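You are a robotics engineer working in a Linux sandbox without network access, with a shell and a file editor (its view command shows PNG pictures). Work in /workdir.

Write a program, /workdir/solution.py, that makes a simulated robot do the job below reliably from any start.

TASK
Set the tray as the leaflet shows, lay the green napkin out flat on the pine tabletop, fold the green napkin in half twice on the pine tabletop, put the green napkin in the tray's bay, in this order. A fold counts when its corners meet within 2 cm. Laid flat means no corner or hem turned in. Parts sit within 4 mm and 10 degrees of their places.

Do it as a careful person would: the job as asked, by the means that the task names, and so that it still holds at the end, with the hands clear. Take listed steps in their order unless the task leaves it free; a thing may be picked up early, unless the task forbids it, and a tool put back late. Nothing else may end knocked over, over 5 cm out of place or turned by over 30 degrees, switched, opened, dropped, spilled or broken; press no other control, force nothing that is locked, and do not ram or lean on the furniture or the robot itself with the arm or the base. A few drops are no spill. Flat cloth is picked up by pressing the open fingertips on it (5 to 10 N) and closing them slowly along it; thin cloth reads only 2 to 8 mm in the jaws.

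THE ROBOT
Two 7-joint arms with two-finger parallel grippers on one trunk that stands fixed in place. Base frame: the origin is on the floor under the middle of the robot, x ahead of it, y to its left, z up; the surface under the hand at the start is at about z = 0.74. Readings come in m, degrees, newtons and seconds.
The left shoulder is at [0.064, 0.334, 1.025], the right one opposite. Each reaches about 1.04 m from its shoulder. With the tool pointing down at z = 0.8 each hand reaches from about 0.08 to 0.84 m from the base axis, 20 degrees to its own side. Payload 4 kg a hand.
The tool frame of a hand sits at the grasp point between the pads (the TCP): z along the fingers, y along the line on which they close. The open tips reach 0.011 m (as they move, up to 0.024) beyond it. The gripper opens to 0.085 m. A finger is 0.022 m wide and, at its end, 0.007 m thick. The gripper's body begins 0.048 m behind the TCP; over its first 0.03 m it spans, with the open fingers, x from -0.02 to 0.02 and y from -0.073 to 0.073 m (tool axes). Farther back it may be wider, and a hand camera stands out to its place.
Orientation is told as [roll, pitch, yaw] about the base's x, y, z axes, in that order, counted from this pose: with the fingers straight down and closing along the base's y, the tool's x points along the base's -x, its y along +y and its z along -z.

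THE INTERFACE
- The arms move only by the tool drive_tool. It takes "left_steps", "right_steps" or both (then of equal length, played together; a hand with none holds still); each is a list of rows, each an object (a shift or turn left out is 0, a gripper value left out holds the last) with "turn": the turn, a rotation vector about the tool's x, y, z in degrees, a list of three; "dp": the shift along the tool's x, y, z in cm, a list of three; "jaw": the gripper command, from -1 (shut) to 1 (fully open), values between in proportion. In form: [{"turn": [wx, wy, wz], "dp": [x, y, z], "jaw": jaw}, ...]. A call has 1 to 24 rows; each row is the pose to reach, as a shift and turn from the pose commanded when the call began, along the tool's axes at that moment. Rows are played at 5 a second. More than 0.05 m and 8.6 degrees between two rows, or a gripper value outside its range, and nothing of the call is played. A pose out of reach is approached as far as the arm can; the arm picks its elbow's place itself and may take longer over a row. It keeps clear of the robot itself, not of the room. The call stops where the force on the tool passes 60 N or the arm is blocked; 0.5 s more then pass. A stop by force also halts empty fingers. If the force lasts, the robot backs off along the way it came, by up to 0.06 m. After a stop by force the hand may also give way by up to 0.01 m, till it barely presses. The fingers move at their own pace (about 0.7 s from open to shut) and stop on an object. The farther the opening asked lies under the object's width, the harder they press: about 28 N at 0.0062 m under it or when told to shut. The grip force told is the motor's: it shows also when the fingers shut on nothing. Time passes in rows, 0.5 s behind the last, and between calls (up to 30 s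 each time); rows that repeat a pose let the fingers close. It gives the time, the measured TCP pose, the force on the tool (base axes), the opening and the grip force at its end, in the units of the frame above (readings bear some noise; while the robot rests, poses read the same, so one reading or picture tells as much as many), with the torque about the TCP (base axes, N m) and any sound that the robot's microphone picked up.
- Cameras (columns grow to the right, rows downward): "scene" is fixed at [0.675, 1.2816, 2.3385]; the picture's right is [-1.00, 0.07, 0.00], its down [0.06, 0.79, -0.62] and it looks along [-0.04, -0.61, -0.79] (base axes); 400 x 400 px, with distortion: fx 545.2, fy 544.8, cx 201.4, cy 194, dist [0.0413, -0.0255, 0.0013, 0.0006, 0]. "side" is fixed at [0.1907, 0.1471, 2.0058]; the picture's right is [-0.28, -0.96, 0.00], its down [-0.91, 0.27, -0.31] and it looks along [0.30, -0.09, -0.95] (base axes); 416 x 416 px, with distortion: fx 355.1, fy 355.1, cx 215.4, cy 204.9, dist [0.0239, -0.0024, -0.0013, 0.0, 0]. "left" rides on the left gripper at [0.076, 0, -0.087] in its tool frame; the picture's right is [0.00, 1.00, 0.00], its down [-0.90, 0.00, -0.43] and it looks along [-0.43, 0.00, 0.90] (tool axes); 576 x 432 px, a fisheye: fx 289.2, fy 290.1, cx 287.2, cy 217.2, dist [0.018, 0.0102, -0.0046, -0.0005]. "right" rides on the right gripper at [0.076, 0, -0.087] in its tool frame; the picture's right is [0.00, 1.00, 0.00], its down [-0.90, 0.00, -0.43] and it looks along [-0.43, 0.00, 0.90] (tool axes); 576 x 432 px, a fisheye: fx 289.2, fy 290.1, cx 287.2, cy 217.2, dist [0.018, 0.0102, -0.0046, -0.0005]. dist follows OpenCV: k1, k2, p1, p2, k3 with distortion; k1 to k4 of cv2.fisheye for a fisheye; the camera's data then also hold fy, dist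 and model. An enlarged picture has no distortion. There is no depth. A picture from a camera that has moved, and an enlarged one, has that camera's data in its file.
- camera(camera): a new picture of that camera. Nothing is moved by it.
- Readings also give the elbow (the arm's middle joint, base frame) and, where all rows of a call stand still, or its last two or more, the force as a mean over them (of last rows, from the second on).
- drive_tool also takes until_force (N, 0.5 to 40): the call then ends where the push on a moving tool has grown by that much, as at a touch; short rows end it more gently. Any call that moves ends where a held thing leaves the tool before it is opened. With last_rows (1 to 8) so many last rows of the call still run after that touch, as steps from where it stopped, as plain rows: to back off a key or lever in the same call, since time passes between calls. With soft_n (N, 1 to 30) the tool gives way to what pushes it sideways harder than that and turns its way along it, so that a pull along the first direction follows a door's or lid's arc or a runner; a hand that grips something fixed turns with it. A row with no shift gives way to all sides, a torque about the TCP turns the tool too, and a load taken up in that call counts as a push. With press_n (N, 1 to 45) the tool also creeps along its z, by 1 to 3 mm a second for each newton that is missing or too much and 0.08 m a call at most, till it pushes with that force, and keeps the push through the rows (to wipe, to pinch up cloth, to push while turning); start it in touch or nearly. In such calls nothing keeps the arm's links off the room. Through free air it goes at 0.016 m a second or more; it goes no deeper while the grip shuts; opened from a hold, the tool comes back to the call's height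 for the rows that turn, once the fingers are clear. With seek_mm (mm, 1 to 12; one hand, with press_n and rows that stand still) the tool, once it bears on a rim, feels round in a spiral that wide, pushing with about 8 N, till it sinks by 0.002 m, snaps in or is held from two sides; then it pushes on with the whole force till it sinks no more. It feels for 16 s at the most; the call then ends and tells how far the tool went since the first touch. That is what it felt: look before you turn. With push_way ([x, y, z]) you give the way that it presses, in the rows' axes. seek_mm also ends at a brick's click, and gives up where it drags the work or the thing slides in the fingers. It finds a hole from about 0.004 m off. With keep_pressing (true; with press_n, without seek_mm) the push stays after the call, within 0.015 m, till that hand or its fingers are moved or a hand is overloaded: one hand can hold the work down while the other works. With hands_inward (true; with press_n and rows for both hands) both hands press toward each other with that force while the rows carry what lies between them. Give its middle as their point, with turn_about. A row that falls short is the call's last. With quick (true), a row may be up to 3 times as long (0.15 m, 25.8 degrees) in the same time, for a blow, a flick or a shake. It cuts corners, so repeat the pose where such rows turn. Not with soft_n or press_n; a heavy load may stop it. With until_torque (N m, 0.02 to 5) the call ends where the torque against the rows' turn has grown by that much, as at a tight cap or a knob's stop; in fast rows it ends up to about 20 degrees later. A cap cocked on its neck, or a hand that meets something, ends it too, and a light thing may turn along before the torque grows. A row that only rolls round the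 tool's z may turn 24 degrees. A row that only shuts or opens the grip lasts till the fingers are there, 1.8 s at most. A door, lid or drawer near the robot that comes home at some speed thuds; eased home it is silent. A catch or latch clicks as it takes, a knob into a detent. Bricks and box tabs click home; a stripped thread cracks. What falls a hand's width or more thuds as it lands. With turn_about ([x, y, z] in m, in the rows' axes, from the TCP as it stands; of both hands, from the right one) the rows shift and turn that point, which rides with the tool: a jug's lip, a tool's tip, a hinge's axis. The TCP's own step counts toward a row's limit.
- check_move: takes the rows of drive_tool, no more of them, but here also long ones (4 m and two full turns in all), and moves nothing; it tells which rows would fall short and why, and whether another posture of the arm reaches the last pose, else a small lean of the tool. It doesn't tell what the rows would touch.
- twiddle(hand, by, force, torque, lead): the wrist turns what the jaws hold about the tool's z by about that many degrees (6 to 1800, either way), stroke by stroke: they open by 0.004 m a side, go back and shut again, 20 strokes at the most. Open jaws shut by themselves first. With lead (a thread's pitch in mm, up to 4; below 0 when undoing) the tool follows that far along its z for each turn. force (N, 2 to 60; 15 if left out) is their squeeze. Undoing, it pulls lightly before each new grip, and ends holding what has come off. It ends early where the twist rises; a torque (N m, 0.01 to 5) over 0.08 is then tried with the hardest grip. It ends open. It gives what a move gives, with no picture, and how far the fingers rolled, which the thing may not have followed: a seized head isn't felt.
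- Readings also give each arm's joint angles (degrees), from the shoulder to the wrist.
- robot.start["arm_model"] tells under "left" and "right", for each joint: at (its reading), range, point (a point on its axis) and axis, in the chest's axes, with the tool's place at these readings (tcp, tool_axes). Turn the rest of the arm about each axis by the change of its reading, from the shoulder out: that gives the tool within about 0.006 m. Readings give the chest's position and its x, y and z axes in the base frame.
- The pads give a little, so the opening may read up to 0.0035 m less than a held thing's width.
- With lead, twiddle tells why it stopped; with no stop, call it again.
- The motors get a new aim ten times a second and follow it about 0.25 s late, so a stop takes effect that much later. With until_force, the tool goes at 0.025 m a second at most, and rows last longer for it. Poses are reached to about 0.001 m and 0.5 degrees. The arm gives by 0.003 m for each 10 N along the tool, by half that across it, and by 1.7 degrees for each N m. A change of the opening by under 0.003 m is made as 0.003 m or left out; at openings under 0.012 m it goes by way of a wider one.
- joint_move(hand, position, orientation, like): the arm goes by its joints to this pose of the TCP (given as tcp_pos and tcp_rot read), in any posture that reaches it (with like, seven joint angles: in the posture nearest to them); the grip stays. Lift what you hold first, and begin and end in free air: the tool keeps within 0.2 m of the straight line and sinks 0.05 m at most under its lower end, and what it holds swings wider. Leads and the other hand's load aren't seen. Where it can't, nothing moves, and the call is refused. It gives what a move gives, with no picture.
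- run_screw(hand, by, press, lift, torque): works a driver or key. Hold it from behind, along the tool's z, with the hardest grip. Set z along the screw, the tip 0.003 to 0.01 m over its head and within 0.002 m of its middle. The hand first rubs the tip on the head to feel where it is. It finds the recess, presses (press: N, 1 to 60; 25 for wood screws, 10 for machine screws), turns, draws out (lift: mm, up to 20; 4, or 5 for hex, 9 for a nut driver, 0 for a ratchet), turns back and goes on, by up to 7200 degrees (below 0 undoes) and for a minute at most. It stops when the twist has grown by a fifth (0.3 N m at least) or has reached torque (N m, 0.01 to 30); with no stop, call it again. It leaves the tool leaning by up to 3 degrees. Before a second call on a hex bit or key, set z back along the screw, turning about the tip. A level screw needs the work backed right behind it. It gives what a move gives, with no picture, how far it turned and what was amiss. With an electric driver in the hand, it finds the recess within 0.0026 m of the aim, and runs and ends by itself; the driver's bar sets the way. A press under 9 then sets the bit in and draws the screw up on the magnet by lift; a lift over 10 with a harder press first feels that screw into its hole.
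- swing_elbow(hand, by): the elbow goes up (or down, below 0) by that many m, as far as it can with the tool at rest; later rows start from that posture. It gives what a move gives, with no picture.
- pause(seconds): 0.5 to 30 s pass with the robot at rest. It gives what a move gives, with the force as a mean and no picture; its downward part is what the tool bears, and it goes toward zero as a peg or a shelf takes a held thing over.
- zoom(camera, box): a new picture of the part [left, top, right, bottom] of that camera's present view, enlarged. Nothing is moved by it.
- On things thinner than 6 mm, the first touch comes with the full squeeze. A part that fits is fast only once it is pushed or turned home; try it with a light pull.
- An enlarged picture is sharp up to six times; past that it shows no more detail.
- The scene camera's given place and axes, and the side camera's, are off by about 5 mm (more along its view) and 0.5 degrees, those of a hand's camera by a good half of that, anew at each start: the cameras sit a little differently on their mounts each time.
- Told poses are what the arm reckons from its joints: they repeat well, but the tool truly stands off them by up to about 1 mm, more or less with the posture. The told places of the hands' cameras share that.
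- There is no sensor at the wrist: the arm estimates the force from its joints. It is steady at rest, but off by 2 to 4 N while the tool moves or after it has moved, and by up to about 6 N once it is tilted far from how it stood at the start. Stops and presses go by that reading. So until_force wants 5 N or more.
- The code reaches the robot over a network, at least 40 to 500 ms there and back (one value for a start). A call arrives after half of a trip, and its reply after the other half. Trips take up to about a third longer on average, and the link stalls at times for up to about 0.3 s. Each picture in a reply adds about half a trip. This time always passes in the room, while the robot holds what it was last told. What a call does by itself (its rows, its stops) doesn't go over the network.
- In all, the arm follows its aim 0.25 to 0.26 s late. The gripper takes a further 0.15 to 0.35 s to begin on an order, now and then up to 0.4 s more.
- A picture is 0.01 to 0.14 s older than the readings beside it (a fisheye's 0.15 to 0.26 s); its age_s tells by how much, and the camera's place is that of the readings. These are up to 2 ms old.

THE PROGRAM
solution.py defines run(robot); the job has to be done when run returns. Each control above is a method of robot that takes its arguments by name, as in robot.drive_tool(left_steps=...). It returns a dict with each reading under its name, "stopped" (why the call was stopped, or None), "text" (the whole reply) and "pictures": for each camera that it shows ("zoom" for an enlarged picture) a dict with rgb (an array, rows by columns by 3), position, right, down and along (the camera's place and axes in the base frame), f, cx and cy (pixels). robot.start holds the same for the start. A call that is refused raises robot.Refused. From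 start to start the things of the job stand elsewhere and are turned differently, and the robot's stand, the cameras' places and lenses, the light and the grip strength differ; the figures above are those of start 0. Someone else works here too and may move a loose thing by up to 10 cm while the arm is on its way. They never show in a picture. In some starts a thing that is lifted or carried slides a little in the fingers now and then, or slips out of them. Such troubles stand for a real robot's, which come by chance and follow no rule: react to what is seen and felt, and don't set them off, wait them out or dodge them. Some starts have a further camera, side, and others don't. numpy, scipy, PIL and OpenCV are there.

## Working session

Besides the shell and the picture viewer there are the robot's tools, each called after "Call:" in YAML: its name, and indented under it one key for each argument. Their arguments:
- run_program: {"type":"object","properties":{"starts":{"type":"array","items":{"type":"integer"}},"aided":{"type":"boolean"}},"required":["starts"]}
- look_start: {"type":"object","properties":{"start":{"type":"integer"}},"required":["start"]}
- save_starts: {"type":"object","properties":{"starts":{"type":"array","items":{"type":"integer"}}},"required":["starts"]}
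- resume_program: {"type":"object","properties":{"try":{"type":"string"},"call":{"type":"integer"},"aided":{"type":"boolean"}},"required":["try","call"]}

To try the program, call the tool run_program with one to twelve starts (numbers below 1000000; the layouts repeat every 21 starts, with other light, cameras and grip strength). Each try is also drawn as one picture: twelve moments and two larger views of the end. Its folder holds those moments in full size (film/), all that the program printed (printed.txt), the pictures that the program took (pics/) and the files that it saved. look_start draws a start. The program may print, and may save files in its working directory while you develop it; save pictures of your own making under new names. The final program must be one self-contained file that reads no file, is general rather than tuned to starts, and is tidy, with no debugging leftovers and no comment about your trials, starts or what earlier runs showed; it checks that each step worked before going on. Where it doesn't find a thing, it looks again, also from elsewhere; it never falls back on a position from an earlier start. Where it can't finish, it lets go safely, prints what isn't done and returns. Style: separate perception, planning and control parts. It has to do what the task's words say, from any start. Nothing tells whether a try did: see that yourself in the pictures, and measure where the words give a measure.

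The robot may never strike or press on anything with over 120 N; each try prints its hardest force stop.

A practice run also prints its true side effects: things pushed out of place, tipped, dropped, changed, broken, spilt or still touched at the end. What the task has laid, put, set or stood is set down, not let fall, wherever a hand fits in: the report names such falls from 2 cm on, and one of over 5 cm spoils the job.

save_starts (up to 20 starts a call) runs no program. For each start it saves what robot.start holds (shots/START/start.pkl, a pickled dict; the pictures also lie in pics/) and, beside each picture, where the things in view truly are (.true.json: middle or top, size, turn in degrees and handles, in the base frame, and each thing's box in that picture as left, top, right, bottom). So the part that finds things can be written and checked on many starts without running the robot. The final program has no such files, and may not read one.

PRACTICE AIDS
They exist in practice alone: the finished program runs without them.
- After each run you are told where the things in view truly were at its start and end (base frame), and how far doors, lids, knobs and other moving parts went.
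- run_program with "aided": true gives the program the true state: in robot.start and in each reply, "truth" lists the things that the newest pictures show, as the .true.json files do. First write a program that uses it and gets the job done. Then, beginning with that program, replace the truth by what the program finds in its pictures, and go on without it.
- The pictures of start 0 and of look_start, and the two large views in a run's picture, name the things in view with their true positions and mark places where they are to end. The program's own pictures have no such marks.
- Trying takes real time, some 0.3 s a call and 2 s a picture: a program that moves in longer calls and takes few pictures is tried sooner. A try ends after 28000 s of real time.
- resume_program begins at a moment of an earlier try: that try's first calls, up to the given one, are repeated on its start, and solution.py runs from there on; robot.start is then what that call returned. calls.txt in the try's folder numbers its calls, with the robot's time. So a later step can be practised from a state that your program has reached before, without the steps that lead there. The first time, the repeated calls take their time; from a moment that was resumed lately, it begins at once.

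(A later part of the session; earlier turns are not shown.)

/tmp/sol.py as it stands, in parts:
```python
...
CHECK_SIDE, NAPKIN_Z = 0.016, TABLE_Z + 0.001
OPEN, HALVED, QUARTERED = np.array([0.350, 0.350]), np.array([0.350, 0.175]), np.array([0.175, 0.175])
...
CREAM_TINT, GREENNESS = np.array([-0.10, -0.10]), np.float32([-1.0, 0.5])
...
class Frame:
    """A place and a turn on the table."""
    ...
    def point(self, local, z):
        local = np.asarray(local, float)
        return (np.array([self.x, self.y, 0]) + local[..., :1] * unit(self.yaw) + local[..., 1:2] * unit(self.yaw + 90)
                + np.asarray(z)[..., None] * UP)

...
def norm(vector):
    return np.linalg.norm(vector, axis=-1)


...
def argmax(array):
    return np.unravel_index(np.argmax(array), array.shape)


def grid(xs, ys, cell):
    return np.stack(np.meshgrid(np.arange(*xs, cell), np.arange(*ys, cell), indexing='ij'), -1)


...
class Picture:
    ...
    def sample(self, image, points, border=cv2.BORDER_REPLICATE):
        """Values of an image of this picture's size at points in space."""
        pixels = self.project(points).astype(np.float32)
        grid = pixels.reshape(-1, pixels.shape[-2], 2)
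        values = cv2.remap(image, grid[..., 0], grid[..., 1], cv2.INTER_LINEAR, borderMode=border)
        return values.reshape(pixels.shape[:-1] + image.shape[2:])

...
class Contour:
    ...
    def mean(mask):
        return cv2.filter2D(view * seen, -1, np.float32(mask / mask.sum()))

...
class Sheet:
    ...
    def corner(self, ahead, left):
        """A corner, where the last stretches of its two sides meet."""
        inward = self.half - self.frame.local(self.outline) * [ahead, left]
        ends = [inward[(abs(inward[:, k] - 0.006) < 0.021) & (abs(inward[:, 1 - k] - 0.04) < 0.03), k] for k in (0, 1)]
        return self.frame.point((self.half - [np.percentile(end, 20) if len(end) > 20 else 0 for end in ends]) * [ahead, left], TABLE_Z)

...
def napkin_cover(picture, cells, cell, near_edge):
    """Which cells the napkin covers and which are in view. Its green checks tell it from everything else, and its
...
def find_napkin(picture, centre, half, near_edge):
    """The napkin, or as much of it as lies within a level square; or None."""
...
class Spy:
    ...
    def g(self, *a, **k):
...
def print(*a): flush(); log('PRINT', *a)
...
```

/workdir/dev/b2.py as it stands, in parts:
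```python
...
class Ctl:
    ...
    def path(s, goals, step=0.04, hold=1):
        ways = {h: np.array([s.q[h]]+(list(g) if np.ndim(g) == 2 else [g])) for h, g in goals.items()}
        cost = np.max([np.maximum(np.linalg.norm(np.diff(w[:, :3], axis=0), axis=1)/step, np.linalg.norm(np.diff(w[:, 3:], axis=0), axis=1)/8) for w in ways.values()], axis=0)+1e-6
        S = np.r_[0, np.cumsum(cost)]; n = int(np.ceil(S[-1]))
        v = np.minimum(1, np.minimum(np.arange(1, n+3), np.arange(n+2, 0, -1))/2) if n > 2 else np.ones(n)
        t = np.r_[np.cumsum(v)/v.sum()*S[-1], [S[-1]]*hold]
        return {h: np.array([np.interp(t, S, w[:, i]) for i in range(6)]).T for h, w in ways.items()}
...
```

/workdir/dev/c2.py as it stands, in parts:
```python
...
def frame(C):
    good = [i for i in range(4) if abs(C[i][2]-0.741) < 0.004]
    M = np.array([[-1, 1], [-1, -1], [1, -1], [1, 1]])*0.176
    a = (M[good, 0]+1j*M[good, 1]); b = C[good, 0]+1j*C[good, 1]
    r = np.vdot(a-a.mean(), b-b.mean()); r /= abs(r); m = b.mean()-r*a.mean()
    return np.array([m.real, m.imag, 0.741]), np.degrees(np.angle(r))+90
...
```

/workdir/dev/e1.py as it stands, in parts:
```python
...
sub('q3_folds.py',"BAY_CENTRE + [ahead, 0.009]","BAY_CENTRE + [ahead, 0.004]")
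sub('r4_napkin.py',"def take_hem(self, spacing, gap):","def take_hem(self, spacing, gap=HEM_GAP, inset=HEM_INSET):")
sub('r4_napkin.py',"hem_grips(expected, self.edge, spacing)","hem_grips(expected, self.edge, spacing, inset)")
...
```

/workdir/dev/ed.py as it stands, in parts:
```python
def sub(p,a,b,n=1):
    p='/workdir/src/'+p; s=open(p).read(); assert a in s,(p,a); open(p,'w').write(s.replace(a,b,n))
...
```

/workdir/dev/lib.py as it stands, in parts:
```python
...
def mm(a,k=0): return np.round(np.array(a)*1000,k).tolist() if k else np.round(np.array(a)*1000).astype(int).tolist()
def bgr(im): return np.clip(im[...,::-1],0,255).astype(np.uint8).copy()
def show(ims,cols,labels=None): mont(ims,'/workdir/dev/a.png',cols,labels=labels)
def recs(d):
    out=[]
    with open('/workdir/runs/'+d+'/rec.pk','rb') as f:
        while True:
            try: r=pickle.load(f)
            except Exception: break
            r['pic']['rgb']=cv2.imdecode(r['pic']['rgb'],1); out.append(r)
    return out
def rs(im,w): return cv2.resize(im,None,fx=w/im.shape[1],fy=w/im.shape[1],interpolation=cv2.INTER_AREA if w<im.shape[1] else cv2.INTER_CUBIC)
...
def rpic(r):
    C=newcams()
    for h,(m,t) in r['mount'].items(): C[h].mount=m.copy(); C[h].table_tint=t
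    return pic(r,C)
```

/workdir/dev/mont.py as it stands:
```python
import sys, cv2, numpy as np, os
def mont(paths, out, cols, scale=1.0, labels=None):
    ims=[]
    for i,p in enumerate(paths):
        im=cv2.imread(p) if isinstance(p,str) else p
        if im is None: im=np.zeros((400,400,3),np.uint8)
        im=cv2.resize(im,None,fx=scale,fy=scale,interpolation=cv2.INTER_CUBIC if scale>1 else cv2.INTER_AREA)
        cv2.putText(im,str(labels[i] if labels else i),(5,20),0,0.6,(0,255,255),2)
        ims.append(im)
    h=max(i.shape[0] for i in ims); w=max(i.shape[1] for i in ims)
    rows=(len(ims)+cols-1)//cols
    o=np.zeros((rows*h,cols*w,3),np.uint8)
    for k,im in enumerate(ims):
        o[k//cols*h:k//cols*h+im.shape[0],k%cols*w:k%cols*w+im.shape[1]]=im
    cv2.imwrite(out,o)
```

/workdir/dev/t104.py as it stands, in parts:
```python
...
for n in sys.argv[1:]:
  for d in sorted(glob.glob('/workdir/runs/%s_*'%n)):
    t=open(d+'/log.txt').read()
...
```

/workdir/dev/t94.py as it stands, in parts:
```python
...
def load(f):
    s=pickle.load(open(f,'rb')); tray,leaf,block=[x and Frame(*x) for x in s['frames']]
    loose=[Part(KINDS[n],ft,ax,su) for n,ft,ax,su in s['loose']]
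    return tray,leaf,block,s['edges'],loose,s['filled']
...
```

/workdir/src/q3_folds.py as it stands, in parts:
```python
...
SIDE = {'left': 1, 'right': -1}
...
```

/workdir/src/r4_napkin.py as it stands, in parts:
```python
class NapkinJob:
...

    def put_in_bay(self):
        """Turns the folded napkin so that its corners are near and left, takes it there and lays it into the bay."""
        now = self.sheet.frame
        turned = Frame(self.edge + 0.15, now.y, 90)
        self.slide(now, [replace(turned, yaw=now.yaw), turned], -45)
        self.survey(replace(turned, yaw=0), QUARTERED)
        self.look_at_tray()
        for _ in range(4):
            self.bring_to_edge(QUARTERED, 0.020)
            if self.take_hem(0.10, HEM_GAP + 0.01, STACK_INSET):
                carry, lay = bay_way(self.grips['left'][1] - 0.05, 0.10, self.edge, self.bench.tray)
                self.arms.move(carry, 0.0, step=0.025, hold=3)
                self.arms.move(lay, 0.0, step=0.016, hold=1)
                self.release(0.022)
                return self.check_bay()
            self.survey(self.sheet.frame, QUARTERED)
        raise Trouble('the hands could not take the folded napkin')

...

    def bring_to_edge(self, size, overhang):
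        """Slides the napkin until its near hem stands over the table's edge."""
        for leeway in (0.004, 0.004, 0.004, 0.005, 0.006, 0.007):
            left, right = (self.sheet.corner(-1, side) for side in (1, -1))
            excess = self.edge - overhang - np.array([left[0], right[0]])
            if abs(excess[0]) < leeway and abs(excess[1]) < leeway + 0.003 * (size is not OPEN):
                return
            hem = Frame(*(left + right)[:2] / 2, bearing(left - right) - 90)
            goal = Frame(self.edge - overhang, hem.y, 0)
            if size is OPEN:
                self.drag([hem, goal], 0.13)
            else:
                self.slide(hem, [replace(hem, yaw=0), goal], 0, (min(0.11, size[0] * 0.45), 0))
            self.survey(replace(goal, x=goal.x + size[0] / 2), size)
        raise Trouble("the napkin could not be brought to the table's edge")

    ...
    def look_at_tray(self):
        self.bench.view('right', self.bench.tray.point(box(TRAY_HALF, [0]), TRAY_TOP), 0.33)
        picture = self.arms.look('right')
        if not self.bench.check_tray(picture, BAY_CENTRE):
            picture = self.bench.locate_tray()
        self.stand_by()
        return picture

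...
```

View /workdir/dev/a.png

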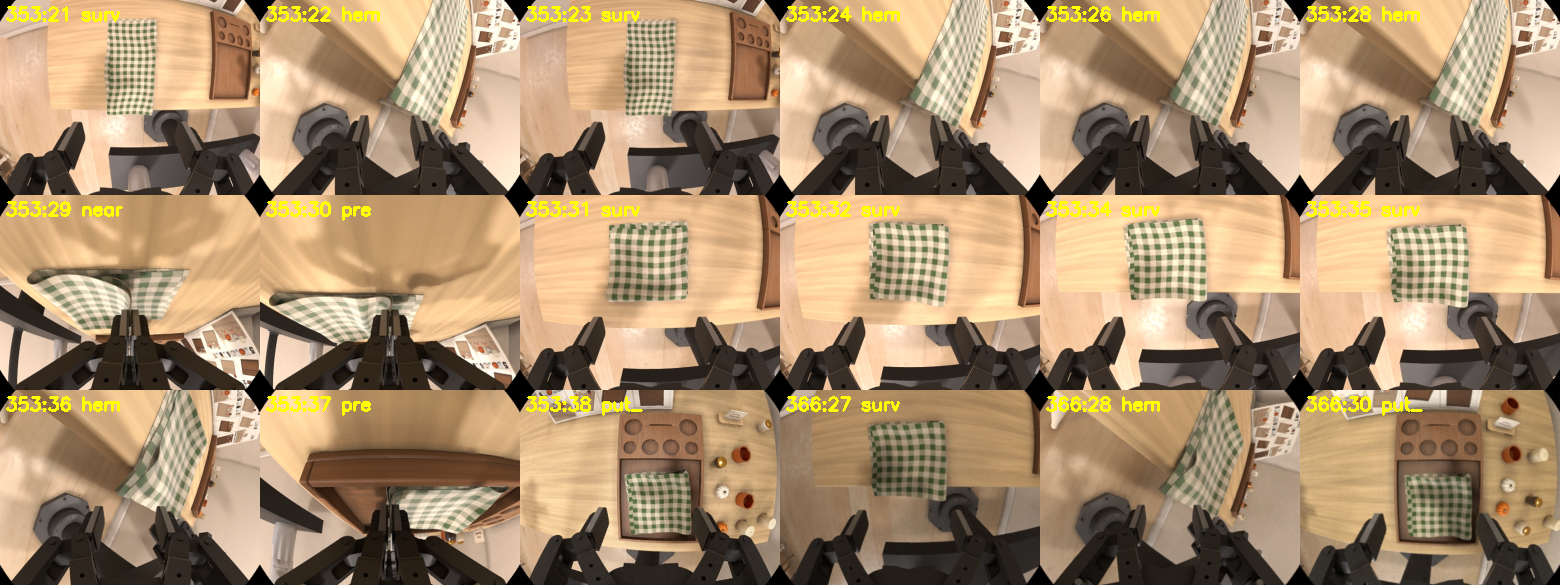

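```bash
cd /workdir/dev; cat ../src/p4_napkin.py; cat lib.py; python - <<'EOF'
from lib import *
for d,ks in (('059_start2353',(32,34,35,36)),('059_start2366',(24,26,27,28))):
    R=recs(d); edge=[o for r in R for o in r['truth'] if o['name']=='guest tray'][0]['centre'][0]-.2245
    for k in ks:
        C=np.array([o for o in R[k]['truth'] if o['name']=='green napkin'][0]['own_corners'])
        print(d[-4:],k,mm(edge-C[:,0]),mm(C[:,2]-.74))
EOF
```

```text
@dataclass(frozen=True, eq=False)
class Sheet:
    """The napkin as it lies: a rectangle and the points seen on its outline."""
    frame: Frame
    half: np.ndarray
    outline: np.ndarray

    @property
    def middle(self):
        return self.frame.point((0, 0), TABLE_Z)

    def corner(self, ahead, left):
        """A corner, where the last stretches of its two sides meet."""
        inward = self.half - self.frame.local(self.outline) * [ahead, left]
        ends = [inward[(abs(inward[:, k] - 0.006) < 0.021) & (abs(inward[:, 1 - k] - 0.04) < 0.03), k] for k in (0, 1)]
        return self.frame.point((self.half - [np.percentile(end, 20) if len(end) > 20 else 0 for end in ends]) * [ahead, left], TABLE_Z)

    def ragged(self):
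        """How far the outline strays from the rectangle, as it does at a corner or hem that is turned in."""
        return abs((abs(self.frame.local(self.outline)) - self.half).max(1)).max()

    def is_flat(self, size):
        """Whether it has its full size and all its corners."""
        tips = [norm(self.outline - self.corner(*signs)[:2]).min() for signs in product((-1, 1), repeat=2)]
        return abs(2 * self.half - size).max() < 0.024 and self.ragged() < 0.028 and max(tips) < 0.014

    def mismatch(self, size):
        """About how far the corners of a fold along x are apart. Its longer layer exceeds the size by half of that."""
        return norm(np.maximum(2 * self.half - size, 0) * [2, 1])


def napkin_cover(picture, cells, cell, near_edge):
    """Which cells the napkin covers and which are in view. Its green checks tell it from everything else, and its
    cream ones from the tabletop round it. Overexposed pine looks green and is left out; so is what is grey, dark or
    glaring beyond the table's edge."""
    def nearby(values, mask):
        return cv2.blur(values * mask, (81, 81)) / (cv2.blur(np.float32(mask), (81, 81)) + 1e-3)

    def closed(mask, width):
        return cv2.morphologyEx(np.uint8(mask), cv2.MORPH_CLOSE, cv2.getStructuringElement(cv2.MORPH_ELLIPSE, (width, width)))

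    seen = picture.sees(cells)
    tint, shade, glare, pale = (picture.sample(image, cells) for image in (picture.tint, picture.shade, picture.glare, picture.tinged(CREAM_TINT)))
    green = tint @ GREENNESS * seen * (picture.sample(picture.headroom, cells) > 0.1)
    checks = ndimage.binary_opening((green > 0.12) & (tint[..., 0] < -0.1) & (tint[..., 1] > -0.15), iterations=2)
    close_by = ndimage.distance_transform_edt(~checks) * cell < 1.6 * CHECK_SIDE
    on_table = seen & (cells[..., 0] > near_edge + 0.004)
    cream = on_table & (pale > 0.55 * nearby(pale, on_table & checks) + 0.45 * nearby(np.clip(pale, 0, 0.8), on_table & ~close_by))
    clothlike = (tint[..., 1] > -0.19) & (shade > nearby(shade, checks & on_table) - 0.35) & (glare < 0.3)
    cover = ndimage.binary_opening(close_by & (cream | ((green > 0.06) & (on_table | clothlike))), iterations=2)
    cover = ndimage.binary_propagation(checks & cover, mask=closed(cover, 7))
    patches, count = ndimage.label(closed(cover, 33))
    sizes = np.bincount(patches[checks], minlength=count + 1)
    return ndimage.binary_fill_holes((patches == sizes.argmax()) & (patches > 0)), seen


def find_napkin(picture, centre, half, near_edge):
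    """The napkin, or as much of it as lies within a level square; or None."""
    cell = 0.001
    cells = Frame(*centre[:2], 0).point(grid((-half, half), (-half, half), cell), centre[2])
    cover, seen = napkin_cover(picture, cells, cell, near_edge)
    if cover.sum() * cell ** 2 < 0.004:
        return None
    rim = cover & ~ndimage.binary_erosion(cover)
    outline = cells[rim & ndimage.binary_erosion(seen, iterations=5)][:, :2]
    if len(outline) < 100:
        return None

    def sides(turn):
        """For each side of a rectangle so turned, its distance from the centre and how many points lie on it."""
        reaches = (outline - centre[:2]) @ unit(turn + np.r_[0:360:90])[:, :2].T
        bins = np.arange(-1.5 * half, 1.5 * half, cell)
        counts = ndimage.gaussian_filter1d(np.array([np.histogram(reach, bins)[0] for reach in reaches.T], float), 2)
        counts *= bins[1:] > reaches.max(0)[:, None] - 0.04
        return bins[counts.argmax(1)] + cell, counts.max(1)

    turn = max(np.r_[-45:45:1.5], key=lambda turn: sides(turn)[1].sum())
    turn = max(turn + np.r_[-1.5:1.6:0.25], key=lambda turn: sides(turn)[1].sum())
    reach = sides(turn)[0]
    frame = Frame(*Frame(*centre[:2], turn).point((reach[:2] - reach[2:]) / 2, 0)[:2], turn)
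    return Sheet(frame, (reach[:2] + reach[2:]) / 2, outline)
import glob,json,pickle,sys,os
sys.path.insert(0,'/workdir/dev')
for _f in sorted(glob.glob('/workdir/src/[pq]*.py')): exec(compile(open(_f).read(),_f,'exec'))
from mont import mont
np.set_printoptions(precision=4, suppress=True, linewidth=200, legacy='1.25')
def loadpic(f):
    d=json.load(open(f[:-4]+'.json')); d['rgb']=cv2.imread(f)[:,:,::-1].copy(); return d
def mm(a,k=0): return np.round(np.array(a)*1000,k).tolist() if k else np.round(np.array(a)*1000).astype(int).tolist()
def bgr(im): return np.clip(im[...,::-1],0,255).astype(np.uint8).copy()
def show(ims,cols,labels=None): mont(ims,'/workdir/dev/a.png',cols,labels=labels)
def recs(d):
    out=[]
    with open('/workdir/runs/'+d+'/rec.pk','rb') as f:
        while True:
            try: r=pickle.load(f)
            except Exception: break
            r['pic']['rgb']=cv2.imdecode(r['pic']['rgb'],1); out.append(r)
    return out
def rs(im,w): return cv2.resize(im,None,fx=w/im.shape[1],fy=w/im.shape[1],interpolation=cv2.INTER_AREA if w<im.shape[1] else cv2.INTER_CUBIC)
def pic(r,cams):
    p=Picture(r['pic'],cams[r['cam']],np.array(r['st'][r['cam']+'_tcp_pos']),r['st'][r['cam']+'_finger_gap']); p.rgb=r['pic']['rgb']; return p
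def newcams(): return {h:Camera(np.zeros(6)) for h in HANDS}
def draw(p,contours=(),reach=0.002,k=1,mask=True):
    im=bgr(p.rgb)
    if mask: im[p.clear==0]=im[p.clear==0]*[1,1,0.6]+[40,0,0]
    im=cv2.resize(im,None,fx=k,fy=k,interpolation=cv2.INTER_CUBIC)
    for c in contours:
        o,f,s=c.trace(reach)
        for u,oo,ff,ss in zip(p.project(c.points),o,f,s):
            if ss: cv2.circle(im,tuple(np.round(((u+.5)*k-.5)*8).astype(int).tolist()),8,(0,255,0) if ff>.25 and abs(oo)<.0008 else (0,0,255),-1,cv2.LINE_AA,3)
    return im
def ttray(r):
    for o in r['truth']:
        if o['name']=="tray's bay": return Frame(o['top'][0]+.061,o['top'][1],0)
KINDS={k.name:k for k in (CUP,CANDLE,CARD,WHITE_PUMPKIN,ORANGE_PUMPKIN,SALT,PEPPER)}
ABB={k.name.split()[-2][:4]+k.name.split()[-1][:3]:k for k in KINDS.values()}
def calib(R):
    C=newcams(); ps=[pic(r,C) for r in R[:6]]; g,sup=fit_tray(ps,ttray(R[0]),0.008,C['right']); ps=[pic(r,C) for r in R[:6]+[r for r in R if r['tag'].startswith('aim')][:1]]; g,sup=fit_tray(ps,g,0.003,C['right']); return C,g
def truth_part(r,kind,near=None):
    os_=[o for o in r['truth'] if o['name']==kind.name]
    if not os_: return None
    if near is None:
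        d=r['pic']; A=np.c_[d['right'],d['down'],d['along']]
        def off(o): l=(np.array(o['centre'])-d['position'])@A; return norm(l[:2]/l[2]*d['f']+[d['cx']-288,d['cy']-288])+1000*l[2]
        o=min(os_,key=off)
    else: o=min(os_,key=lambda o:norm(np.array(o['centre'][:2])-near[:2]))
    return Part(kind,np.r_[o['centre'][:2],o['foot_top_z'][0]],yaw_axes(o['yaw']+90),o['tilt'])
STARTS=(0,2,5,8,11,12,13,16)
def pic2(r):
    m,t=r['mount'][r['cam']]; return pic(r,{r['cam']:Camera(m,t)})
def oldrecs(d):
    R=pickle.load(open(f'/workdir/runs/{d}/rec.pkl','rb')); C=newcams(); out=[]
    for tag,cam,pc,cor,st in sorted(R,key=lambda r:r[0][:4] not in ('flat','bay')):
        p=pic(dict(pic=pc,cam=cam,st=st),C); p.tag=tag; p.cam=cam; p.truth=cor; p.st=st; out.append(p)
    return out
def rpic(r):
    C=newcams()
    for h,(m,t) in r['mount'].items(): C[h].mount=m.copy(); C[h].table_tint=t
    return pic(r,C)
2353 32 [-69, -70, -70, -74] [5, 2, 1, 5]
2353 34 [16, 14, 15, 11] [4, 0, -2, 5]
2353 35 [25, 23, 23, 21] [-6, -8, -10, -4]
2353 36 [25, 23, 23, 21] [-6, -8, -10, -4]
2366 24 [-67, -69, -67, -69] [5, 2, 1, 5]
2366 26 [16, 14, 16, 14] [5, 2, -2, 5]
2366 27 [25, 21, 23, 23] [-3, -5, -9, -2]
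2366 28 [25, 21, 23, 22] [-3, -6, -9, -3]
```

```bash
cd /workdir/dev; cat > t110.py <<'EOF'
from lib import *
ims=[];lab=[]
for a in sys.argv[1:]:
    d,ks=a.split(':'); d=d[:3]+'_start'+d[4:]; R=recs(d)
    st=pickle.load(open(sorted(glob.glob('/workdir/runs/%s/state_*.pk'%d))[0],'rb')); edge=st['edges'][0]
    for k in ks.split(','):
        r=R[int(k)]; p=rpic(r); C=np.array([o for o in r['truth'] if o['name']=='green napkin'][0]['own_corners'])
        if r['tag']=='hem':
            c=C[C[:,0]<edge+.02]; c=c[np.argmax(c[:,1]*SIDE[r['cam']])].copy(); half=.09
        else: c=C.mean(0); c[0]=edge+.07; c[1]=C[:,1].max()-.08; half=.13
        c[2]=NAPKIN_Z
        cells=Frame(*c[:2],0).point(grid((-half,half),(-half,half),.001),c[2])
        cover,seen=napkin_cover(p,cells,.001,edge); sh=find_napkin(p,c,half,edge)
        im=bgr(p.sample(np.float32(p.rgb),cells)); im[~seen]//=2
        im=cv2.resize(im,None,fx=390/len(im),fy=390/len(im),interpolation=cv2.INTER_CUBIC); s=390/len(cover)
        cv=cv2.resize(np.uint8(cover),(390,390),interpolation=cv2.INTER_NEAREST); im[(cv>0)&(cv2.erode(cv,np.ones((3,3)))==0)]=(0,0,255)
        for q in C: cv2.circle(im,(int((q[1]-c[1]+half)*1000*s),int((q[0]-c[0]+half)*1000*s)),3,(255,0,0),-1)
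        if sh:
            q=sh.corner(-1,1); cv2.circle(im,(int((q[1]-c[1]+half)*1000*s),int((q[0]-c[0]+half)*1000*s)),4,(0,255,255),1)
            print(d[-4:],k,'yaw',sh.frame.yaw,'size',mm(2*sh.half),'cnr',mm(q[:2]-c[:2]),mm(q[0]-edge))
        else: print(d[-4:],k,None)
        ims.append(im[::-1,::-1].copy()); lab.append('%s:%s'%(d[-3:],k))
show(ims,4,lab)
EOF
python t110.py 059_2353:22,24,28,34,35 059_2366:26,27,28
```

```text
2353 22 None
2353 24 None
2353 28 yaw 2.0 size [55, 61] cnr [-4, 0] -18
2353 34 yaw 4.75 size [163, 179] cnr [-78, 82] -8
2353 35 yaw 3.25 size [162, 178] cnr [-87, 83] -17
2366 26 yaw 4.0 size [167, 178] cnr [-81, 83] -11
2366 27 yaw 2.5 size [167, 177] cnr [-91, 84] -21
2366 28 yaw 3.0 size [67, 28] cnr [9, -1] -15
```

View /workdir/dev/a.png

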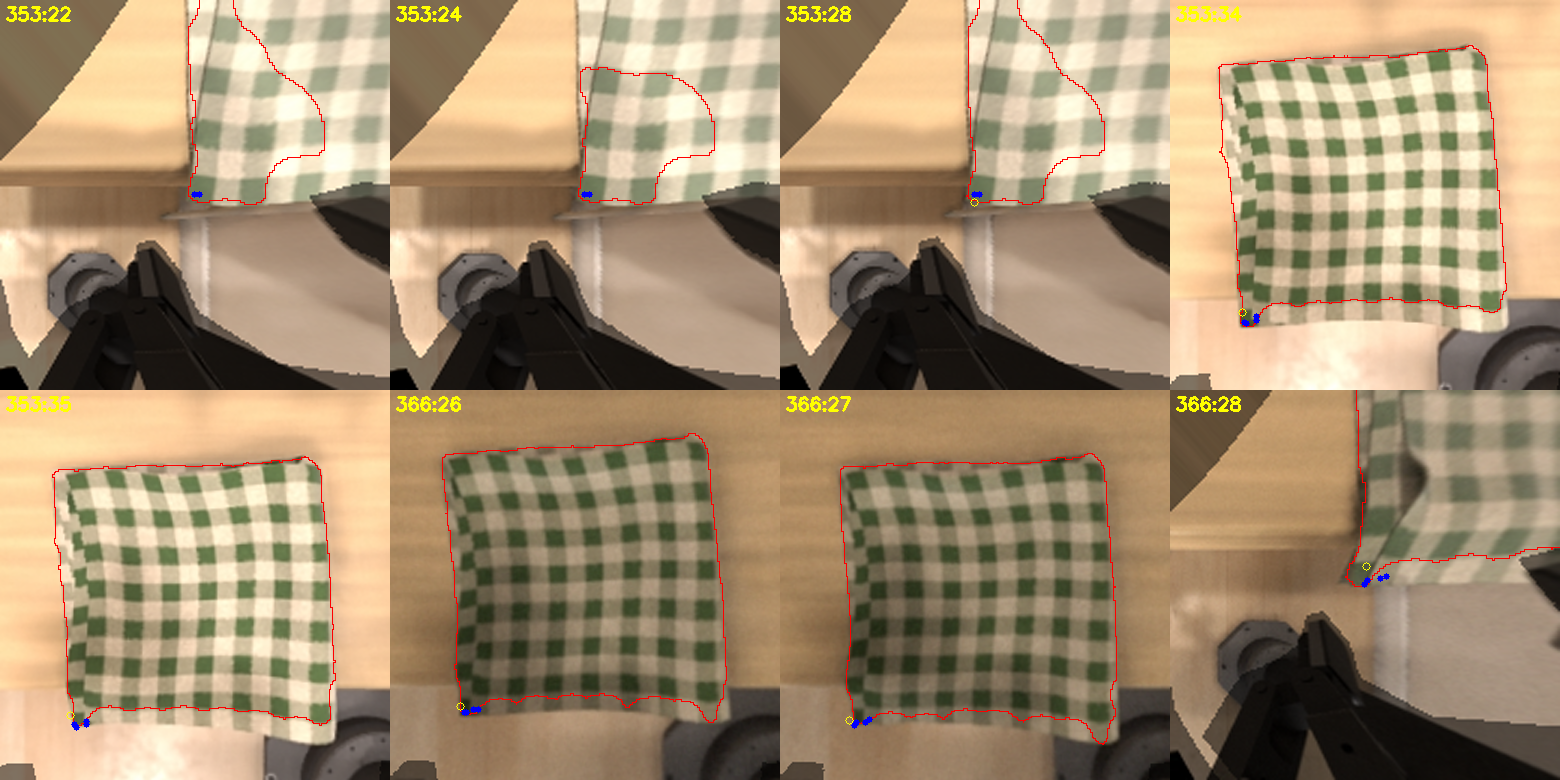

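```bash
cd /workdir/dev; sed -n '/^class Picture/,/^def /p' ../src/p1_camera.py | head -120; cat > t111.py <<'EOF'
from lib import *
ims=[];lab=[]
for a in sys.argv[1:]:
    d,ks=a.split(':'); d=d[:3]+'_start'+d[4:]; R=recs(d)
    st=pickle.load(open(sorted(glob.glob('/workdir/runs/%s/state_*.pk'%d))[0],'rb')); edge=st['edges'][0]
    for k in ks.split(','):
        r=R[int(k)]; p=rpic(r); C=np.array([o for o in r['truth'] if o['name']=='green napkin'][0]['own_corners'])
        c=C.mean(0); c[0]=edge+.01; c[1]=C[:,1].max()-.08; c[2]=NAPKIN_Z
        cells=Frame(*c[:2],0).point(grid((-.06,.04),(-.13,.13),.001),c[2])
        t=p.sample(p.tint,cells); g=t@GREENNESS
        im=bgr(p.sample(np.float32(p.rgb),cells)); gm=cv2.applyColorMap(np.uint8(np.clip((g+.1)/.3,0,1)*255),cv2.COLORMAP_TURBO)
        im=np.vstack([im[::-1,::-1],gm[::-1,::-1]]); ims.append(rs(im,390)); lab.append('%s:%s'%(d[-3:],k))
        print(d[-4:],k,'row beyond',np.round(np.percentile(g[38:46,70:190],[10,50,90]),2),'table',np.round(np.percentile(g[55:,70:190],[10,30,50,70,90]),2),'floor',np.round(np.percentile(g[5:20,70:190],[10,50,90,99]),2))
show(ims,4,lab)
EOF
python t111.py 059_2353:34 059_2366:26 059_2368:24 059_2352:25 059_2354:24 059_2355:22 059_2362:23 059_2364:23
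```

```text
class Picture:
    """One picture of a hand camera, placed by the hand's own reading."""

    def __init__(self, data, camera, tcp, gap):
        self.camera = camera
        self.height, self.width = data['rgb'].shape[:2]
        self.focal = np.array([data['f'], data.get('fy', data['f'])])
        self.centre = np.array([data['cx'], data['cy']])
        self.lens = np.array(data['dist']) if data.get('model') == 'fisheye' else None
        self.told_axes = Rot.from_matrix(np.c_[data['right'], data['down'], data['along']])
        self.told_position = tcp + self.told_axes.apply(CAMERA_SEAT @ CAMERA_AXES)
        self.clear = self._clear_of_hand(gap)
        logs = np.log(cv2.GaussianBlur(np.asarray(data['rgb'], np.float32), (0, 0), 0.8) + 6)
        red = logs[..., 0]
        self.glare = np.clip((red - max(red.max() - 0.12, np.median(red) + 0.12)) / 0.08, 0, 1)
        self.headroom = red.max() - red
        self.shade = logs.mean(-1)
        self.tint = logs[..., :2] - logs[..., 1:]
        if camera.table_tint is None:
            camera.table_tint = self._table_tint()
        self.tint -= camera.table_tint

    @property
    def position(self):
        return self.told_position + self.told_axes.apply(self.camera.mount[:3])

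    @property
    def axes(self):
        return (self.told_axes * Rot.from_rotvec(self.camera.mount[3:])).as_matrix()

    def project(self, points):
        local = (np.asarray(points, float) - self.position) @ self.axes
        flat, depth = local[..., :2], local[..., 2:]
        if self.lens is None:
            return np.clip(flat / np.maximum(depth, 1e-4), -9, 9) * self.focal + self.centre
        radius = norm(flat)[..., None] + 1e-12
        angle = np.minimum(np.arctan2(radius, depth), 1.5)
        return flat / radius * angle * np.polyval(np.r_[self.lens[3::-1], 1], angle ** 2) * self.focal + self.centre

    def sample(self, image, points, border=cv2.BORDER_REPLICATE):
        """Values of an image of this picture's size at points in space."""
        pixels = self.project(points).astype(np.float32)
        grid = pixels.reshape(-1, pixels.shape[-2], 2)
        values = cv2.remap(image, grid[..., 0], grid[..., 1], cv2.INTER_LINEAR, borderMode=border)
        return values.reshape(pixels.shape[:-1] + image.shape[2:])

    def sees(self, points):
        return self.sample(self.clear, points, cv2.BORDER_CONSTANT) > 0.99

    def tinged(self, tint):
        """How far each pixel lies from the table's tint (0) toward another (1)."""
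        return self.tint @ np.float32(tint / np.dot(tint, tint))

    def likeness(self, tint):
        """From 0 to 1, how much each pixel looks like a tint."""
        return np.clip(self.tinged(tint) - abs(self.tinged([-tint[1], tint[0]])), 0, 1)

    def _clear_of_hand(self, gap):
        clear = np.ones((self.height, self.width), np.float32)
        if self.lens is not None:
            rows, columns = np.indices(clear.shape)
            clear[np.hypot(columns - self.centre[0], rows - self.centre[1]) > 1.07 * self.focal[0]] = 0
        for piece in hand_pieces(gap):
            pixels = self.project(self.told_position + self.told_axes.apply((piece - CAMERA_SEAT) @ CAMERA_AXES))
            cv2.fillConvexPoly(clear, cv2.convexHull(pixels.astype(np.int32)), 0)
        return clear

    def _table_tint(self):
        below = Frame(*self.position[:2], 0).point(grid((-0.25, 0.25), (-0.35, 0.35), 0.004), TABLE_Z)
        tints, shades = (self.sample(image, below)[self.sees(below)] for image in (self.tint, self.shade))
        tints, tint = tints[shades > np.percentile(shades, 40)], PINE_TINT
        for spread in (0.14, 0.09, 0.06, 0.04, 0.03):
            tint = np.median(np.vstack([tints[norm(tints - tint) < spread], tint]), axis=0)
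        return tint


@dataclass(frozen=True, eq=False)
class Contour:
    """Points on an edge, with the way across it in which an image falls by about 1."""
    picture: Picture
    image: np.ndarray
    points: np.ndarray
    across: np.ndarray

    def trace(self, reach):
        """How far across the edge truly lies at each point, how much the image falls there, and whether it is in view."""
        pixel = np.median(norm(self.points - self.picture.position)) / self.picture.focal[0]
        blur = max(reach / 7, pixel)
        steps = np.linspace(-1, 1, 49) * (reach + 2 * blur)
        along = np.cross(self.across, direction(self.points - self.picture.position))
        lines = self.points[:, None] + self.across[:, None] * steps[:, None]
        profile = sum(self.picture.sample(self.image, lines + side * blur * along[:, None]) for side in (-1.5, 0, 1.5)) / 3
        sigma = blur / (steps[1] - steps[0])
        fall = -3 * sigma * ndimage.gaussian_filter1d(profile, sigma, order=1, mode='nearest')
        peaks = (fall[:, 1:-1] >= fall[:, :-2]) & (fall[:, 1:-1] > fall[:, 2:])
        best = 1 + np.argmax(peaks * fall[:, 1:-1] * np.exp(-(steps[1:-1] / reach) ** 2), axis=1)
        before, peak, after = (fall[np.arange(len(best)), best + k] for k in (-1, 0, 1))
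        fine = np.clip((after - before) / np.maximum(2 * (2 * peak - before - after), 1e-9), -1, 1)
        offset = steps[best] + fine * (steps[1] - steps[0])
        seen = self.picture.sees(self.points[:, None] + self.across[:, None] * np.r_[-3, 3][:, None] * pixel).all(1)
        return offset, np.where(abs(offset) < reach, peak, 0), seen


def contour_round(picture, image, corners, spacing, falls_outward=True):
2353 34 row beyond [-0.07 -0.04 -0.  ] table [-0.06 -0.02 -0.01  0.03  0.28] floor [-0.11 -0.09  0.    0.03]
2366 26 row beyond [-0.01  0.03  0.07] table [0.   0.04 0.06 0.1  0.33] floor [-0.06 -0.04 -0.03 -0.02]
2368 24 row beyond [0.01 0.02 0.03] table [-0.    0.    0.01  0.01  0.02] floor [-0.01  0.    0.01  0.02]
2352 25 row beyond [-0.03 -0.03 -0.02] table [0.01 0.01 0.01 0.01 0.01] floor [-0.03 -0.03 -0.02 -0.02]
2354 24 row beyond [-0.05 -0.04 -0.01] table [-0.03 -0.03 -0.02  0.01  0.01] floor [-0.09 -0.05 -0.02  0.01]
2355 22 row beyond [-0.01 -0.01  0.  ] table [-0.02 -0.01 -0.01 -0.    0.  ] floor [-0.01 -0.01  0.    0.02]
2362 23 row beyond [-0.02 -0.01 -0.01] table [-0.01 -0.    0.    0.01  0.01] floor [-0.04 -0.01 -0.    0.01]
2364 23 row beyond [-0.01 -0.    0.01] table [-0.01 -0.   -0.    0.    0.01] floor [-0.02 -0.    0.01  0.01]
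```

View /workdir/dev/a.png

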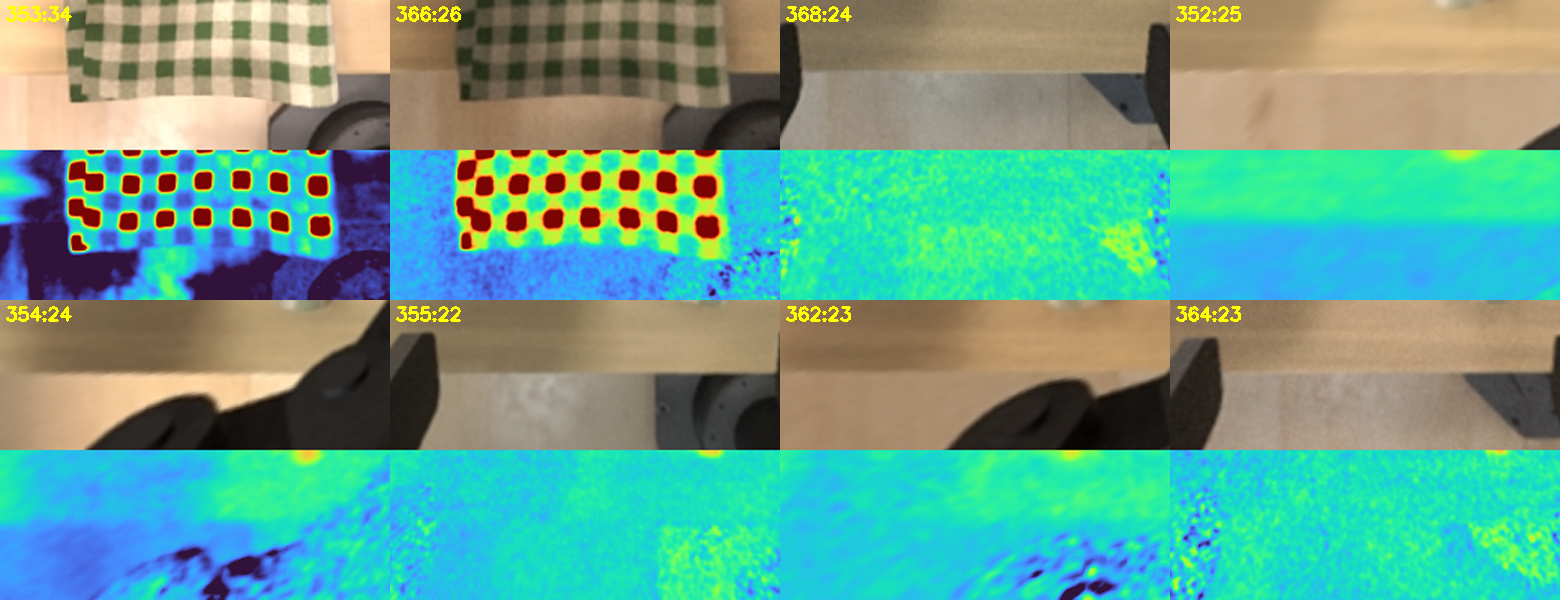

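```bash
cd /workdir/dev; cat > t112.py <<'EOF'
from lib import *
def tn(r):
    o=[o for o in r['truth'] if o['name']=='green napkin']; return np.array(o[0]['own_corners']) if o else None
rows=[]
for n in sys.argv[1:]:
  for d in sorted(glob.glob('/workdir/runs/%s_*'%n)):
    d=os.path.basename(d); R=recs(d); T=[i for i,r in enumerate(R) if r['tag']=='put_in_bay']
    if not T or tn(R[T[0]-1]) is None: continue
    edge=pickle.load(open(sorted(glob.glob('/workdir/runs/%s/state_*.pk'%d))[0],'rb'))['edges'][0]
    ks=[T[0]-1]
    for i in range(T[0]+1,len(R)):
        if R[i]['tag']=='survey': ks.append(i)
        elif R[i]['tag']=='hem': break
    L=None; out=[]
    for k in ks:
        C=tn(R[k]); c=np.r_[C[:,0].mean()+.085,C[:,1].mean()-.085,NAPKIN_Z]; s=find_napkin(rpic(R[k]),c,.2,edge)
        near=np.array([s.corner(-1,j)[0] for j in (1,-1)]); far=np.array([s.corner(1,j)[0] for j in (1,-1)])
        tr=edge-C[:,0]
        if L is None: L=far-near; S=2*s.half[0]; out.append('L%s e%d'%(mm(L),mm(edge-near[0]-tr.max())))
        else:
            a,b=edge-near,edge-far+L; rows.append([a[0]-tr.max(),b[0]-tr.max(),max(a[0],b[0])-tr.max(),a[0]-tr.mean(),b[0]-tr.mean(),max(a[0],b[0])-tr.mean(),a[1]-b[1]])
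            out.append('| tr%d..%d a%s b%s'%(mm(tr.min()),mm(tr.max()),mm(a),mm(b)))
    print(d[:3],d[-4:],' '.join(out).replace(', ',','))
rows=np.array(rows)*1000; print(rows.mean(0).round(1),rows.std(0).round(1),rows.min(0).round(),rows.max(0).round())
EOF
time python t112.py 055 056 059
```

```text
056 2292 L[178,187] e1 | tr7..14 a[14,14] b[16,17]
056 2294 L[180,189] e3 | tr6..14 a[15,12] b[17,16]
056 2296 L[182,188] e3 | tr-5..12 a[14,17] b[16,17]
056 2298 L[177,188] e4 | tr5..12 a[16,5] b[18,16] | tr7..14 a[11,14] b[18,27] | tr12..19 a[14,9] b[24,25] | tr15..21 a[16,20] b[26,32]
056 2299 L[178,188] e3 | tr2..13 a[15,17] b[17,18]
056 2300 L[181,190] e2 | tr1..13 a[13,12] b[16,17] | tr5..17 a[17,15] b[20,21]
056 2301 L[183,187] e0 | tr-6..14 a[16,14] b[16,16]
056 2302 L[178,187] e5 | tr3..14 a[17,13] b[19,17]
056 2304 L[182,193] e3 | tr-1..11 a[13,13] b[14,14] | tr2..14 a[16,16] b[17,17]
056 2305 L[178,191] e4 | tr3..13 a[14,13] b[17,18]
056 2306 L[181,188] e5 | tr0..10 a[13,12] b[14,14] | tr4..14 a[16,14] b[18,18]
056 2307 L[181,188] e3 | tr5..14 a[18,11] b[18,15]
059 2352 L[186,193] e6 | tr5..13 a[12,8] b[19,19] | tr11..20 a[19,22] b[25,30]
059 2353 L[175,189] e2 | tr11..16 a[8,3] b[19,20] | tr21..25 a[17,18] b[29,35]
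059 2354 L[182,196] e6 | tr3..11 a[10,11] b[20,19] | tr12..21 a[20,19] b[29,30]
059 2355 L[180,189] e5 | tr4..16 a[20,13] b[21,19]
059 2356 L[184,188] e4 | tr10..17 a[20,19] b[22,20]
059 2358 L[176,191] e3 | tr9..16 a[16,9] b[19,19] | tr13..19 a[19,22] b[22,28]
059 2359 L[181,186] e2 | tr7..15 a[17,15] b[18,17]
059 2360 L[178,192] e5 | tr11..14 a[16,16] b[20,19]
059 2362 L[181,190] e1 | tr7..18 a[16,9] b[20,19] | tr10..22 a[17,18] b[23,25]
059 2364 L[176,191] e2 | tr11..17 a[19,17] b[20,20]
059 2366 L[176,190] e3 | tr13..15 a[11,6] b[20,21] | tr20..24 a[21,20] b[28,35]
059 2368 L[178,185] e5 | tr8..13 a[17,16] b[19,20]
[-0.2  4.   4.   4.4  8.6  8.6 -6.9] [3.2 1.6 1.6 4.5 2.2 2.2 5.1] [ -8.   1.   1.  -6.   6.   6. -17.] [ 4.  9.  9. 12. 14. 14. -0.]
real	0m26.943s
user	0m26.029s
sys	0m1.364s
```

```bash
cd /workdir/dev; grep -c NOCORNER ../runs/0[45]*/log.txt | grep -v ':0' | cut -c9-; cat > e2.py <<'EOF'
from ed import *
sub('p4_napkin.py',"cell ** 2 < 0.004:","cell ** 2 < 0.0015:")
sub('p4_napkin.py','''    def ragged(self):''','''    def end(self, ahead):
        """The left and right corners of the near or far end."""
        return np.array([self.corner(ahead, side) for side in (1, -1)])

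    def ragged(self):''')
sub('r4_napkin.py','''        self.look_at_tray()
        for _ in range(4):
            self.bring_to_edge(QUARTERED, 0.020)''','''        sides = self.sheet.end(1) - self.sheet.end(-1)
        self.look_at_tray()
        for _ in range(4):
            self.bring_to_edge(QUARTERED, 0.022, sides)''')
sub('r4_napkin.py','''    def bring_to_edge(self, size, overhang):
        """Slides the napkin until its near hem stands over the table's edge."""''','''    def bring_to_edge(self, size, overhang, sides=None):
        """Slides the napkin until its near hem stands over the table's edge. A pale hem hardly shows against the floor,
        so it is reckoned from the far end if the sides are given."""''')
sub('r4_napkin.py',"left, right = (self.sheet.corner(-1, side) for side in (1, -1))","left, right = self.sheet.end(-1) if sides is None else self.sheet.end(1) - sides")
EOF
python e2.py; python t110.py 059_2353:22,24,26,28
```

```text
043_start2128/log.txt:1
044_start2129/log.txt:1
046_start2150/log.txt:1
049_start2245/log.txt:3
059_start2353/log.txt:1
2353 22 yaw 1.75 size [56, 60] cnr [-4, 0] -17
2353 24 yaw -2.75 size [60, 59] cnr [-2, 1] -16
2353 26 yaw 1.25 size [60, 60] cnr [-3, 0] -17
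2353 28 yaw 2.0 size [55, 61] cnr [-4, 0] -18
```

```bash
cd /workdir/dev; cat > t113.py <<'EOF'
from lib import *
def tn(r):
    o=[o for o in r['truth'] if o['name']=='green napkin']; return np.array(o[0]['own_corners']) if o else None
A=[]
for n in sys.argv[1:]:
  for d in sorted(glob.glob('/workdir/runs/%s_*'%n)):
    d=os.path.basename(d)
    try: R=recs(d); edge=pickle.load(open(sorted(glob.glob('/workdir/runs/%s/state_*.pk'%d))[0],'rb'))['edges'][0]
    except Exception: continue
    for k,r in enumerate(R):
        if r['tag'] not in('hem','near') or tn(r) is None: continue
        C=tn(r); sd=SIDE[r['cam']]; ah=-1 if r['tag']=='hem' else 1
        c=C[(C[:,0]<edge+.03) if ah<0 else (C[:,0]>edge+.2)&(C[:,2]<.76)]
        if not len(c): print(d,k,'no true corner'); continue
        c=c[np.argmax(c[:,1]*sd)].copy(); c[2]=NAPKIN_Z
        p=rpic(r); cells=Frame(*c[:2],0).point(grid((-.09,.09),(-.09,.09),.001),c[2]); ar=napkin_cover(p,cells,.001,edge)[0].sum()
        s=find_napkin(p,c,.09,edge); e=s.corner(ah,sd)-c if s else np.ones(3)
        A.append((ar,abs(s.frame.yaw) if s else 99,*e[:2]*1000))
        if ar<4500 or not s or abs(s.frame.yaw)>9 or norm(e[:2])>.011: print(d[:3],d[-4:],k,r['tag'],r['cam'],'area',ar,'yaw',s and s.frame.yaw,'e',mm(e[:2]))
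A=np.array(A); print(len(A),np.percentile(A,[1,5,50,95,99],axis=0).round(1).tolist())
EOF
time python t113.py 043 044 046 049 050 056 059
```

```text
043 2104 77 hem left area 8373 yaw -1.0 e [-12, -2]
043 2110 62 near left area 8710 yaw -1.75 e [19, -6]
043 2117 66 near left area 9303 yaw 1.75 e [17, -3]
043 2128 74 hem left area 8139 yaw 10.75 e [-4, 0]
044 2129 23 hem left area 8891 yaw 5.0 e [-15, -2]
044 2129 30 hem left area 9342 yaw 1.75 e [-19, 0]
044 2132 20 near left area 8995 yaw -1.75 e [13, -4]
044 2132 26 hem left area 6857 yaw -1.25 e [13, -4]
046 2141 18 near right area 8791 yaw 4.5 e [20, 5]
046 2144 22 near right area 7426 yaw 3.75 e [4, 12]
046 2145 20 hem right area 6077 yaw -2.25 e [13, 8]
046 2147 27 hem right area 8808 yaw 1.0 e [-17, 2]
046 2148 26 near right area 8533 yaw 9.0 e [16, 6]
046 2148 32 hem right area 8379 yaw 2.25 e [-14, 2]
046 2150 28 hem right area 3812 yaw -1.25 e [8, 28]
046 2150 30 hem right area 5329 yaw -2.0 e [8, 22]
046 2150 32 hem right area 975 yaw None e [1000, 1000]
046 2150 34 hem right area 4660 yaw -31.5 e [-11, 19]
050 2247 66 near left area 9182 yaw 2.5 e [16, -3]
050 2248 78 hem left area 8279 yaw 1.5 e [-11, 0]
056 2299 68 hem left area 9080 yaw -0.5 e [-12, 2]
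056 2301 62 near left area 7784 yaw -4.5 e [13, -7]
056 2301 68 hem left area 8293 yaw -9.75 e [-2, 5]
056 2302 66 hem left area 6236 yaw -2.25 e [12, -1]
059 2353 13 hem left area 4410 yaw -4.5 e [1, 2]
059 2353 22 hem left area 3945 yaw 1.75 e [-4, 0]
059 2353 24 hem left area 2966 yaw -2.75 e [-2, 1]
059 2353 26 hem left area 3016 yaw 1.25 e [-3, 0]
059 2353 28 hem left area 4060 yaw 2.0 e [-4, 0]
059 2354 19 hem left area 9187 yaw 6.25 e [-16, -1]
059 2356 19 near left area 9135 yaw -1.25 e [13, -2]
059 2364 19 hem left area 9428 yaw 4.0 e [-13, 3]
059 2364 20 near left area 9564 yaw -1.25 e [18, -2]
555 [[4249.0, 0.0, -12.2, -5.2], [7276.1, 0.2, -7.7, -3.3], [8038.0, 2.0, -0.1, 0.3], [8634.9, 6.3, 6.2, 4.4], [9156.6, 8.4, 16.2, 7.6]]
real	1m52.397s
user	1m50.342s
sys	0m1.683s
```

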